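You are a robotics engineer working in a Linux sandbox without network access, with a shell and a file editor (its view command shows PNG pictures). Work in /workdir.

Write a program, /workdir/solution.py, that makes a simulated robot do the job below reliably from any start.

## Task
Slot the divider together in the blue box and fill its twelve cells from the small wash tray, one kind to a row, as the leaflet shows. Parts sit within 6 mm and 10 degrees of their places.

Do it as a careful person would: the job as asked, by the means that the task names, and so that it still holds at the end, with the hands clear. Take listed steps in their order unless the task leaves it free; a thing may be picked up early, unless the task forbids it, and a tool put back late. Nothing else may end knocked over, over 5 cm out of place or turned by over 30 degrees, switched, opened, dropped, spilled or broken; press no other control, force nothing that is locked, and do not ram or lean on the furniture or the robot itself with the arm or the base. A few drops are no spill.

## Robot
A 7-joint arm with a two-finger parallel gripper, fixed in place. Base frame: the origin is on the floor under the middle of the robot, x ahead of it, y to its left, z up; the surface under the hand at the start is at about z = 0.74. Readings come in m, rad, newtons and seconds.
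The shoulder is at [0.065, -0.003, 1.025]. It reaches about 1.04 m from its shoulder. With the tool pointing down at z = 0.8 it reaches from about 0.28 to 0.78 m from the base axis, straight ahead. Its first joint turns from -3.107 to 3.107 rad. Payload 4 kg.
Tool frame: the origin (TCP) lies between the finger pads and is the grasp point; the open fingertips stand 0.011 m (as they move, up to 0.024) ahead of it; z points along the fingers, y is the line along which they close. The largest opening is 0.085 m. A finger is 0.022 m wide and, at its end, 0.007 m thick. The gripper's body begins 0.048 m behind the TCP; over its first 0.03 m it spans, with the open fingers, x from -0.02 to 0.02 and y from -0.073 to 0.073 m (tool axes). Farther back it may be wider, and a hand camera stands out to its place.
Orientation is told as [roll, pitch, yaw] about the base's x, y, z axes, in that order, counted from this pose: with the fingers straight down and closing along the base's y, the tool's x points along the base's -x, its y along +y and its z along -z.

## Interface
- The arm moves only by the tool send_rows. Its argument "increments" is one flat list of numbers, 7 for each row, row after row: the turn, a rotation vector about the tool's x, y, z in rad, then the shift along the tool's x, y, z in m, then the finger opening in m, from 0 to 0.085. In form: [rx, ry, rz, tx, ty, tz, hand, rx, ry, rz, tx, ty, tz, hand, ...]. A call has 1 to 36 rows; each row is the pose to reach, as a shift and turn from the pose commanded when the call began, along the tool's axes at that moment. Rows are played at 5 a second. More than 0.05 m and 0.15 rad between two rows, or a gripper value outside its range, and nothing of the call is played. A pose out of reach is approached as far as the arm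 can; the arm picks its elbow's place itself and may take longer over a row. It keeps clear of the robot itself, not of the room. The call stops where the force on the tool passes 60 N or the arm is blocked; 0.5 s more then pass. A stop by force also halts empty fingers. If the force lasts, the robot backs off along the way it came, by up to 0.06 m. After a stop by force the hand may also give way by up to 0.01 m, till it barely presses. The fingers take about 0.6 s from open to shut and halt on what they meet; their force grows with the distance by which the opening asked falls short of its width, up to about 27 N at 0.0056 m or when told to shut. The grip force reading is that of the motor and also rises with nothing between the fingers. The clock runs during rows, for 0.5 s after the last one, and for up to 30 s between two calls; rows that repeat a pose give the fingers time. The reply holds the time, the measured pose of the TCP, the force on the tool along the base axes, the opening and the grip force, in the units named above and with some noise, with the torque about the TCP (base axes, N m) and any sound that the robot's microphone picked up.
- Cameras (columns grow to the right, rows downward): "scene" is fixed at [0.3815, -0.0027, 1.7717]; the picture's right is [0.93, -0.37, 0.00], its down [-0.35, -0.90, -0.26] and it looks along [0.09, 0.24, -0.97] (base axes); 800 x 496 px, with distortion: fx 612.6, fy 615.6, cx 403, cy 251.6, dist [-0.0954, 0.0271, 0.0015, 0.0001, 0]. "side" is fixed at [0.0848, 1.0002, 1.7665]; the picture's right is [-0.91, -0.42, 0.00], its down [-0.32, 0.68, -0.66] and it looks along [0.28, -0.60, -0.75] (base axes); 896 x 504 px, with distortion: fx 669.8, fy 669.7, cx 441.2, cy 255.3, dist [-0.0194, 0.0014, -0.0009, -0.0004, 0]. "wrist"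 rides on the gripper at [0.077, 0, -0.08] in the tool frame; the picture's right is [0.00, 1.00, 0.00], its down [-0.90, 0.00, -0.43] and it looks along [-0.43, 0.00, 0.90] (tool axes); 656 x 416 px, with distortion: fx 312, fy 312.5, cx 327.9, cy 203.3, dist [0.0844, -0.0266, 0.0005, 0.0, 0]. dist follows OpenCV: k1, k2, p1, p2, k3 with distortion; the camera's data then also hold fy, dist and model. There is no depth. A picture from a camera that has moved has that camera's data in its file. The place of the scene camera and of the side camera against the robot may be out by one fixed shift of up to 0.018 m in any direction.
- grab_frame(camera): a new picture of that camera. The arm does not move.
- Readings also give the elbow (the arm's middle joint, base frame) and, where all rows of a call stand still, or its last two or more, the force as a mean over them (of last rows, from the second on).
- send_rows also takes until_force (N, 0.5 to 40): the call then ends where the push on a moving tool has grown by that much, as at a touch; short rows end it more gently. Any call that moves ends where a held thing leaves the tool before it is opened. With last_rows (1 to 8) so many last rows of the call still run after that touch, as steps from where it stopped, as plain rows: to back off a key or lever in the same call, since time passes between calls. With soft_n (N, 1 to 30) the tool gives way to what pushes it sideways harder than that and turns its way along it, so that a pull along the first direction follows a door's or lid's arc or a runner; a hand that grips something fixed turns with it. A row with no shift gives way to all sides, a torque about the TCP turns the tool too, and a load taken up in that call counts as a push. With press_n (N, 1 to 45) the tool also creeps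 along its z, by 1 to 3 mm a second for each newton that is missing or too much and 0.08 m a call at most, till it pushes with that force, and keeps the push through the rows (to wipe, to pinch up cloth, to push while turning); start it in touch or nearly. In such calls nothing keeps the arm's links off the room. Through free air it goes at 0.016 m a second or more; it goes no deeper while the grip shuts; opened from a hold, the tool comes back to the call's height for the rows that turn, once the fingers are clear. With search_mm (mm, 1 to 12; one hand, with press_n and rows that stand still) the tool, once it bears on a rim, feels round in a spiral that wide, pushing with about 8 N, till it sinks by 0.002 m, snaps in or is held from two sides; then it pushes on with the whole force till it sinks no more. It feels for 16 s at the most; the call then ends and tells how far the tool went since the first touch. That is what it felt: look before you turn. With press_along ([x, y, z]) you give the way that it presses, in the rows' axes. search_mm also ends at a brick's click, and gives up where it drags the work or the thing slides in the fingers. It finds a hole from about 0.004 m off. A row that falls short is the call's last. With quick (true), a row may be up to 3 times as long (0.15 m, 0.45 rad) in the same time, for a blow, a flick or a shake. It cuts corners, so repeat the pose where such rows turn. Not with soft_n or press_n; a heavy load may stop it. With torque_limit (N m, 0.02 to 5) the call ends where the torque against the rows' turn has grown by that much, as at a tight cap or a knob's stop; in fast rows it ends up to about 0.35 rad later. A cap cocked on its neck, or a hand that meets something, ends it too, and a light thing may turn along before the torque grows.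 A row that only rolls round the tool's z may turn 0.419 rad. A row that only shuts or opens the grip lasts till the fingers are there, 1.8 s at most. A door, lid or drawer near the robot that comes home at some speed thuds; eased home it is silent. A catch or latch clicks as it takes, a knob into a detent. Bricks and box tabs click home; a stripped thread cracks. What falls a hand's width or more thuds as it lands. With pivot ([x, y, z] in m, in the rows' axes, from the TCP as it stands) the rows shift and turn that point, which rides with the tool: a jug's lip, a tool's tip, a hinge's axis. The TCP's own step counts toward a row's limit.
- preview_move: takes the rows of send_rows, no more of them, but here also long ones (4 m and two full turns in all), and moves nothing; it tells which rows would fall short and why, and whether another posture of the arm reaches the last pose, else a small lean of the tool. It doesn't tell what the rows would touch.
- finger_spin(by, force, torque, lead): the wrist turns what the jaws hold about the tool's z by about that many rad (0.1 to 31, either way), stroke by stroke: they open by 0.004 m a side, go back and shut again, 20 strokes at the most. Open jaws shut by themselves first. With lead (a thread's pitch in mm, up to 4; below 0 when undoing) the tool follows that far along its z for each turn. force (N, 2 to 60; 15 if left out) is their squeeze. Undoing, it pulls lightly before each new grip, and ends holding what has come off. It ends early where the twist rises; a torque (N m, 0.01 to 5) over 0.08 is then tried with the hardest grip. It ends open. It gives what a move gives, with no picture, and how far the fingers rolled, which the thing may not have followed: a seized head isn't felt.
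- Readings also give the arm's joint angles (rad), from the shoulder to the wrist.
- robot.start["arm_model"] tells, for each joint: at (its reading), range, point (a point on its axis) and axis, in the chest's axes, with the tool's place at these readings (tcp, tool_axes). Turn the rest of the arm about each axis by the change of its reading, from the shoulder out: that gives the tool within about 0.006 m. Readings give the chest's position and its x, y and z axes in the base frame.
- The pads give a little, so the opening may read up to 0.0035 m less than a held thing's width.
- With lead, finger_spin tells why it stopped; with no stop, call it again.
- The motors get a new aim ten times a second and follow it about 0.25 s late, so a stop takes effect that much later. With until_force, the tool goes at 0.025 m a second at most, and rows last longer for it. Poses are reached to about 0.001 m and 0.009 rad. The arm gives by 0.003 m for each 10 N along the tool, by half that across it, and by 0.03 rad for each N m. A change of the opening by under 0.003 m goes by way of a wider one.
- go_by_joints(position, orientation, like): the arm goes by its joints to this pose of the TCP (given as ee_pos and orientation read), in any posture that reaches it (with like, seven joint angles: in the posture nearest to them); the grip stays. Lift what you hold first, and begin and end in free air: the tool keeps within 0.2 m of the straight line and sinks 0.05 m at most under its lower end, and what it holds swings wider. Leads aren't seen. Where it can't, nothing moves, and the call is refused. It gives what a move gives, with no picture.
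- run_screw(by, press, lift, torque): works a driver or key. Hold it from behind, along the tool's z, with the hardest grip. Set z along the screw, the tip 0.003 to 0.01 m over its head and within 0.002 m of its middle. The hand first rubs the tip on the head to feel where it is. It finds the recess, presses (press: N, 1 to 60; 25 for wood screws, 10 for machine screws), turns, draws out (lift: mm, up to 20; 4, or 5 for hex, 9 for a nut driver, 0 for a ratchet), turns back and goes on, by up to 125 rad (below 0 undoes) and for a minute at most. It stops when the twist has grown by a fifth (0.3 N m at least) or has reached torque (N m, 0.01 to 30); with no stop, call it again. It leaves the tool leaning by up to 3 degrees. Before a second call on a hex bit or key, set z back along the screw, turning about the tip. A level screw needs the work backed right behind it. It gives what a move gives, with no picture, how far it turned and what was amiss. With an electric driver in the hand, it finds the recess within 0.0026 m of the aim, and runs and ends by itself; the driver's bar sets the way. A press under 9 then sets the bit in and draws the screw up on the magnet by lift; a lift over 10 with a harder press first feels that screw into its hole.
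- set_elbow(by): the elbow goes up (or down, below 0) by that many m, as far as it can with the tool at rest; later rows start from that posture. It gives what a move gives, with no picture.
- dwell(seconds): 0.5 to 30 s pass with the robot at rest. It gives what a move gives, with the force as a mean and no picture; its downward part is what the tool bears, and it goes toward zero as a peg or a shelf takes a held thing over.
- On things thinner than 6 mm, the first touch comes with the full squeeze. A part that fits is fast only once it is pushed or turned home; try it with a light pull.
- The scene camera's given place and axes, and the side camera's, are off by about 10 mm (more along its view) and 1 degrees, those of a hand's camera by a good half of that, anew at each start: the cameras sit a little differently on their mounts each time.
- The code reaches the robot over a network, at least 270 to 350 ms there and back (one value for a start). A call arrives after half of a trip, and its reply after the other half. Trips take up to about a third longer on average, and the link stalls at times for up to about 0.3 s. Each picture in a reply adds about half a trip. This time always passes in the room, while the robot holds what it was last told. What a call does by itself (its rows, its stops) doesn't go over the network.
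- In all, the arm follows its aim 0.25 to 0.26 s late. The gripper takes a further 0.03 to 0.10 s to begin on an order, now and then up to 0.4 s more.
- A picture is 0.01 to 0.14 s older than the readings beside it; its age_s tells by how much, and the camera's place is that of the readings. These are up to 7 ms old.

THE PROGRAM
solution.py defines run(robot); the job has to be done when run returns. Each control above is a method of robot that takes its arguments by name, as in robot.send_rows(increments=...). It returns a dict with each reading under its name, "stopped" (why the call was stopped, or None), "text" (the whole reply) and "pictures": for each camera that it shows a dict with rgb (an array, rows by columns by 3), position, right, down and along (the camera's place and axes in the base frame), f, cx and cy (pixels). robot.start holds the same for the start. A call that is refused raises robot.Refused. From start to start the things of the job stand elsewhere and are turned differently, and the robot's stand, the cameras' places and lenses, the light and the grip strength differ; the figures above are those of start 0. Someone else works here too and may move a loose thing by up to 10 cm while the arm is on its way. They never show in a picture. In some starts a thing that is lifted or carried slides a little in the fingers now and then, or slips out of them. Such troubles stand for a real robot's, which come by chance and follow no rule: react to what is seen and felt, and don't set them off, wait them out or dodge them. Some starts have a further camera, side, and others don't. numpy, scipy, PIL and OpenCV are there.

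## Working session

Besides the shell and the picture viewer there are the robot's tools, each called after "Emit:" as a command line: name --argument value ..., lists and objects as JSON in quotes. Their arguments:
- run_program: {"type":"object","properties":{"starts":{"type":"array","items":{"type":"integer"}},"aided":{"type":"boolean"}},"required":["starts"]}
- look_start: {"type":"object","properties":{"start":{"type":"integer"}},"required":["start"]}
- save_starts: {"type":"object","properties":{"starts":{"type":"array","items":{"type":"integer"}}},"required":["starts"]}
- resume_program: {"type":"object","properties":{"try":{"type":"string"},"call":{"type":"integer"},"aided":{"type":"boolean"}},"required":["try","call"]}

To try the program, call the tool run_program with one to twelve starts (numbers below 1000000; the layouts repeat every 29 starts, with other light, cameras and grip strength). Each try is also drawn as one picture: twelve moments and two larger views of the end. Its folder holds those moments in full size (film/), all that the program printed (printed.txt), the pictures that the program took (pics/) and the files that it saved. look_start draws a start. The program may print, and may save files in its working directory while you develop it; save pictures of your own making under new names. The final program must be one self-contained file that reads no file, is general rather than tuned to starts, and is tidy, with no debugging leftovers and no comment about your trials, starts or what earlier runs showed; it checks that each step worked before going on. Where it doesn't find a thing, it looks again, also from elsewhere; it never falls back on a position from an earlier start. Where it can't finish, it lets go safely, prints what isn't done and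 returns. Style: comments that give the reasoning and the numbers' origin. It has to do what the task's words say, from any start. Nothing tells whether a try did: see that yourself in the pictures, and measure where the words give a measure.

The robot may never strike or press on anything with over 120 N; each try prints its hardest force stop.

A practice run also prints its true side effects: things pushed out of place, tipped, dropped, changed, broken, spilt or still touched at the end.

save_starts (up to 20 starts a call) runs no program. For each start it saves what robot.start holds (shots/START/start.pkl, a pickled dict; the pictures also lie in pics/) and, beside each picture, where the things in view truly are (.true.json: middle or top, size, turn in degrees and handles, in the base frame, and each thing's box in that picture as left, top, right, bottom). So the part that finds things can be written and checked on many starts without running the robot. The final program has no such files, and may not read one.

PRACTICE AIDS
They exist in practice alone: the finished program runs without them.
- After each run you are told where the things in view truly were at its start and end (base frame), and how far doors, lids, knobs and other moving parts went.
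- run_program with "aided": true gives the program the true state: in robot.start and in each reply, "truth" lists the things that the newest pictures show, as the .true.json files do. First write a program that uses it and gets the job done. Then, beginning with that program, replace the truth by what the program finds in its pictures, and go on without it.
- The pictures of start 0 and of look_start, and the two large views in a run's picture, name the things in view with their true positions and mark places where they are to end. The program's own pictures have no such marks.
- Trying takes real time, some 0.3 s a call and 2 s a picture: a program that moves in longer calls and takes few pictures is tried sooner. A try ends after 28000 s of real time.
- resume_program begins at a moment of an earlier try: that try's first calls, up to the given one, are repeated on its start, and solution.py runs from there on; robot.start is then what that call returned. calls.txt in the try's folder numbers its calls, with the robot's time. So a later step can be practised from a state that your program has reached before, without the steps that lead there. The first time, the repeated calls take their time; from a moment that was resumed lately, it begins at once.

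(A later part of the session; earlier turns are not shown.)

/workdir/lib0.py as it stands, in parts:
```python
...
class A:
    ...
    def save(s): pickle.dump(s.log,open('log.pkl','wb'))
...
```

View /workdir/v/s6055.png

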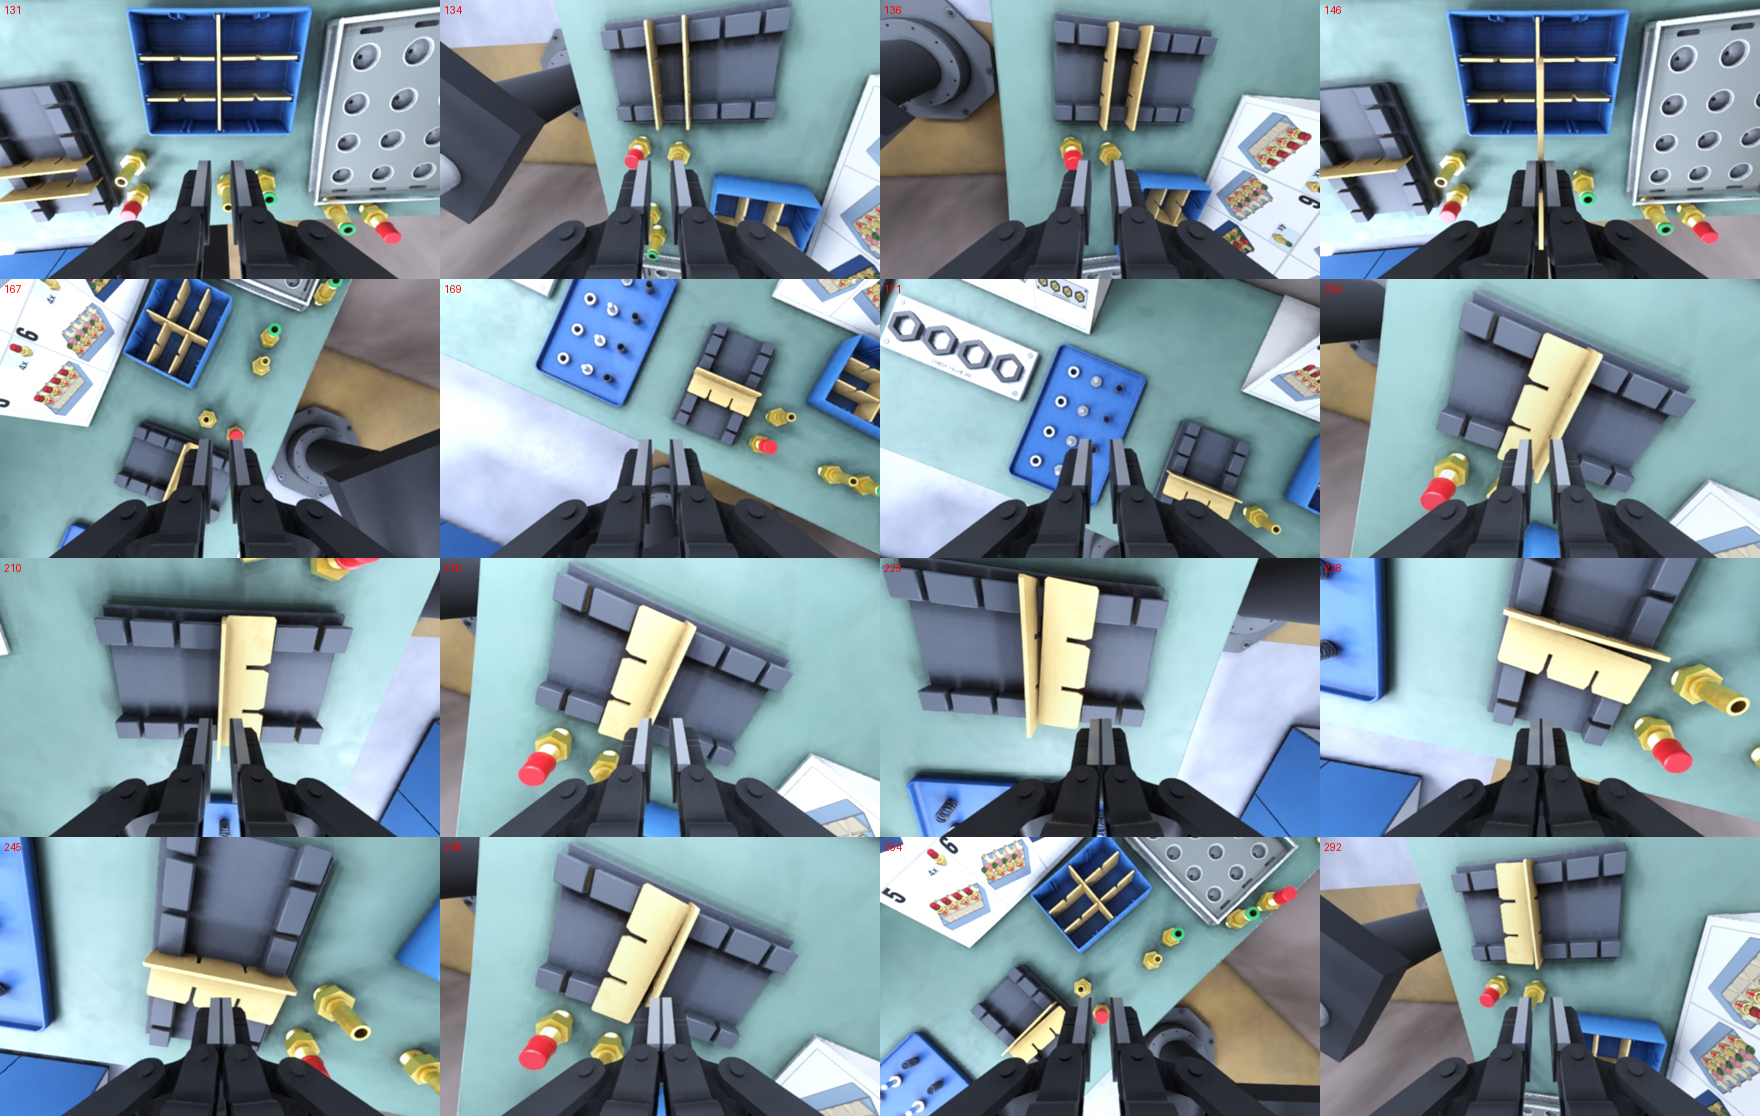

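```bash
cd /workdir && sed -n 1812,1842p solution.py; for s in 6049 6053; do ls runs/058_start$s/pics | grep -v json | grep wrist | head -60 | sed 's/_wrist.png//' | tr '\n' ' '; echo; done; echo ---; ./py lint.py | grep -v " top$"; grep -n -i -E "open\(|imwrite|imread|pickle|truth|debug|TODO|np\.load|np\.save|start [0-9]|trial|earlier run" solution.py; grep -n "^import\|^from" solution.py; wc -l solution.py; cmp solution.py runs/058_start6055/solution.py && cmp solution.py runs/056_start6030/solution.py && echo same
```

```text
    # ---- Taking a part -----------------------------------------------------------------------------------------------

    def inspect(self, part):
        """Measure a part that leans or lies from close by and from three sides: its height is unknown too."""
        views = self.single_out(part, self.look_round(part.middle, [0.19] * 3))
        fit = sharpen(part, views, freedom(0.003, 0.003, 0.05, 0.05), (10, 6, 3))
        if agreement(fit, views) < 0.7:  # it may have rolled or tipped since it was last seen
            other = fit_fallen([part] + any_way_up([part.kind], part.middle), views)
            fit = other if agreement(other, views) > agreement(fit, views) + 0.08 else fit
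        fit = at_rest(by_notches(fit, views) if fit.is_strip else fit)
        if agreement(fit, views) < 0.4:
            raise Trouble(f"a {part.kind} is not where it was")
        part.p, part.R = fit.p, fit.R

    def locate(self, part, views):
        """A last look before the grip: the part may have been moved while the arm was on its way."""
        views = self.single_out(part, views)
        if part.is_strip:
            fit = fit_standing([Thing(kind, part.p, part.R) for kind in STRIP_HALF], views)
        else:
            fit = refine(part, views, freedom(0.003, 0, 0.01), (10, 5, 3))
            if part.lean < 5 * DEG and not self.is_in_box(part):  # one view shows too little of a hexagon in a cell
                fit = turn_to_hex(fit, views, 10)
        if fit.kind != part.kind or not is_there(fit, views, 0.42):
            raise Trouble(f"a {part.kind} is not where it was")
        part.p, part.R = fit.p, fit.R

    def reach_for(self, part, held, opening):
        """Bring the open fingers down around the part. Returns the pose that was aimed at."""
        arm, above = self.arm, backed_off(held.closing(part)[0], lift_for(part))
000 009 012 014 017 021 023 026 028 031 033 037 040 042 045 047 058 068 081 084 086 096 109 112 114 119 121 123 125 129 131 134 136 138 140 143 145 147 150 152 163 174 176 178 187 200 202 204 213 223 225 235 248 250 260 271 274 282 294 296 
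000 010 013 016 018 022 025 027 030 032 035 039 042 046 049 051 063 076 078 081 094 108 112 115 119 122 124 126 130 132 134 136 139 141 143 146 148 150 152 155 157 167 181 184 186 197 207 209 211 222 231 244 246 257 267 270 279 291 294 303 
---
unused ['run', '_']
self attrs undefined {'mean'}
long [] words []
16:import collections
17:import contextlib
18:import copy
19:import functools
20:import itertools
22:import cv2
23:import numpy as np
24:from scipy import ndimage
25:from scipy.optimize import least_squares
26:from scipy.spatial.transform import Rotation
2144 solution.py
same
```

```bash
cd /workdir && python - <<'E'
from PIL import Image, ImageDraw
items=[('6049',n) for n in ['084','109','112','114']]+[('6053',n) for n in ['078','108','112','115']]
W,H=440,279
im=Image.new('RGB',(W*4,H*2))
for i,(s,n) in enumerate(items):
    p=Image.open(f'runs/058_start{s}/pics/{n}_wrist.png').convert('RGB').resize((W,H))
    ImageDraw.Draw(p).text((4,4),s+' '+n,fill=(255,0,0))
    im.paste(p,((i%4)*W,(i//4)*H))
im.save('v/s6049.png')
E
```

```text
(no output)
```

View /workdir/v/s6049.png

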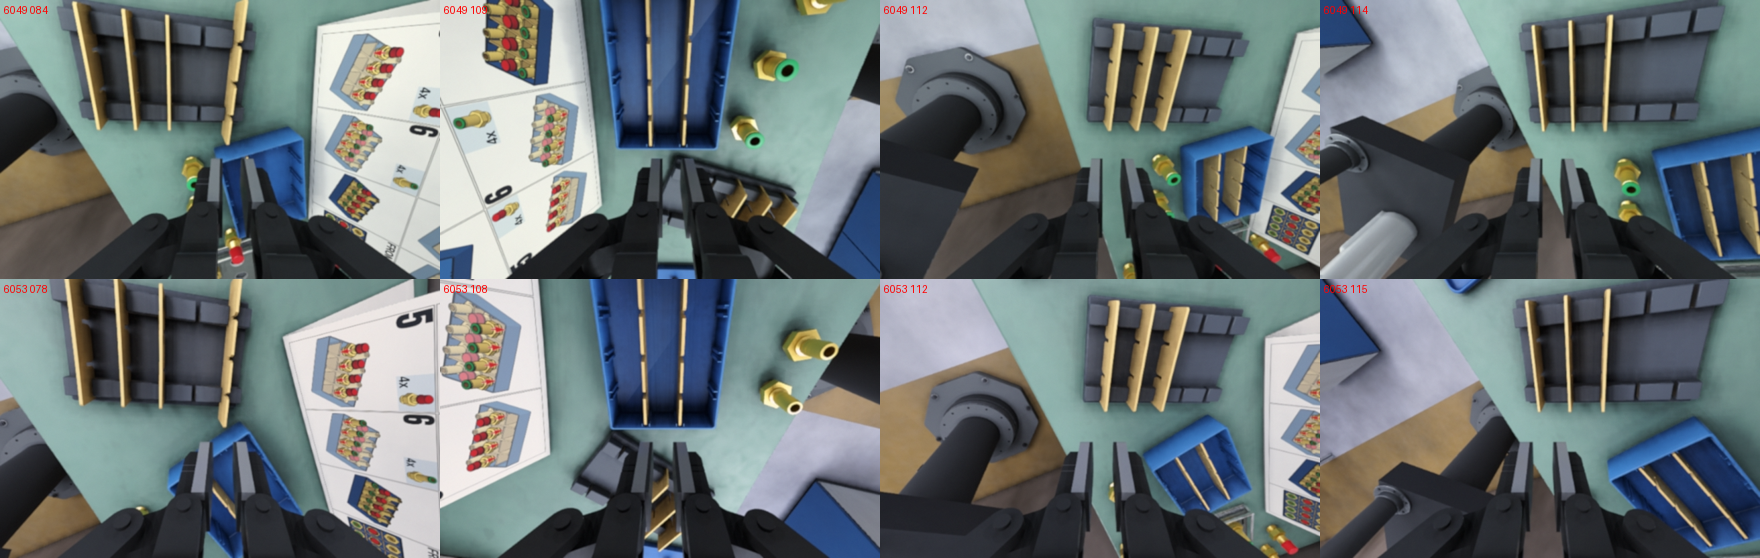

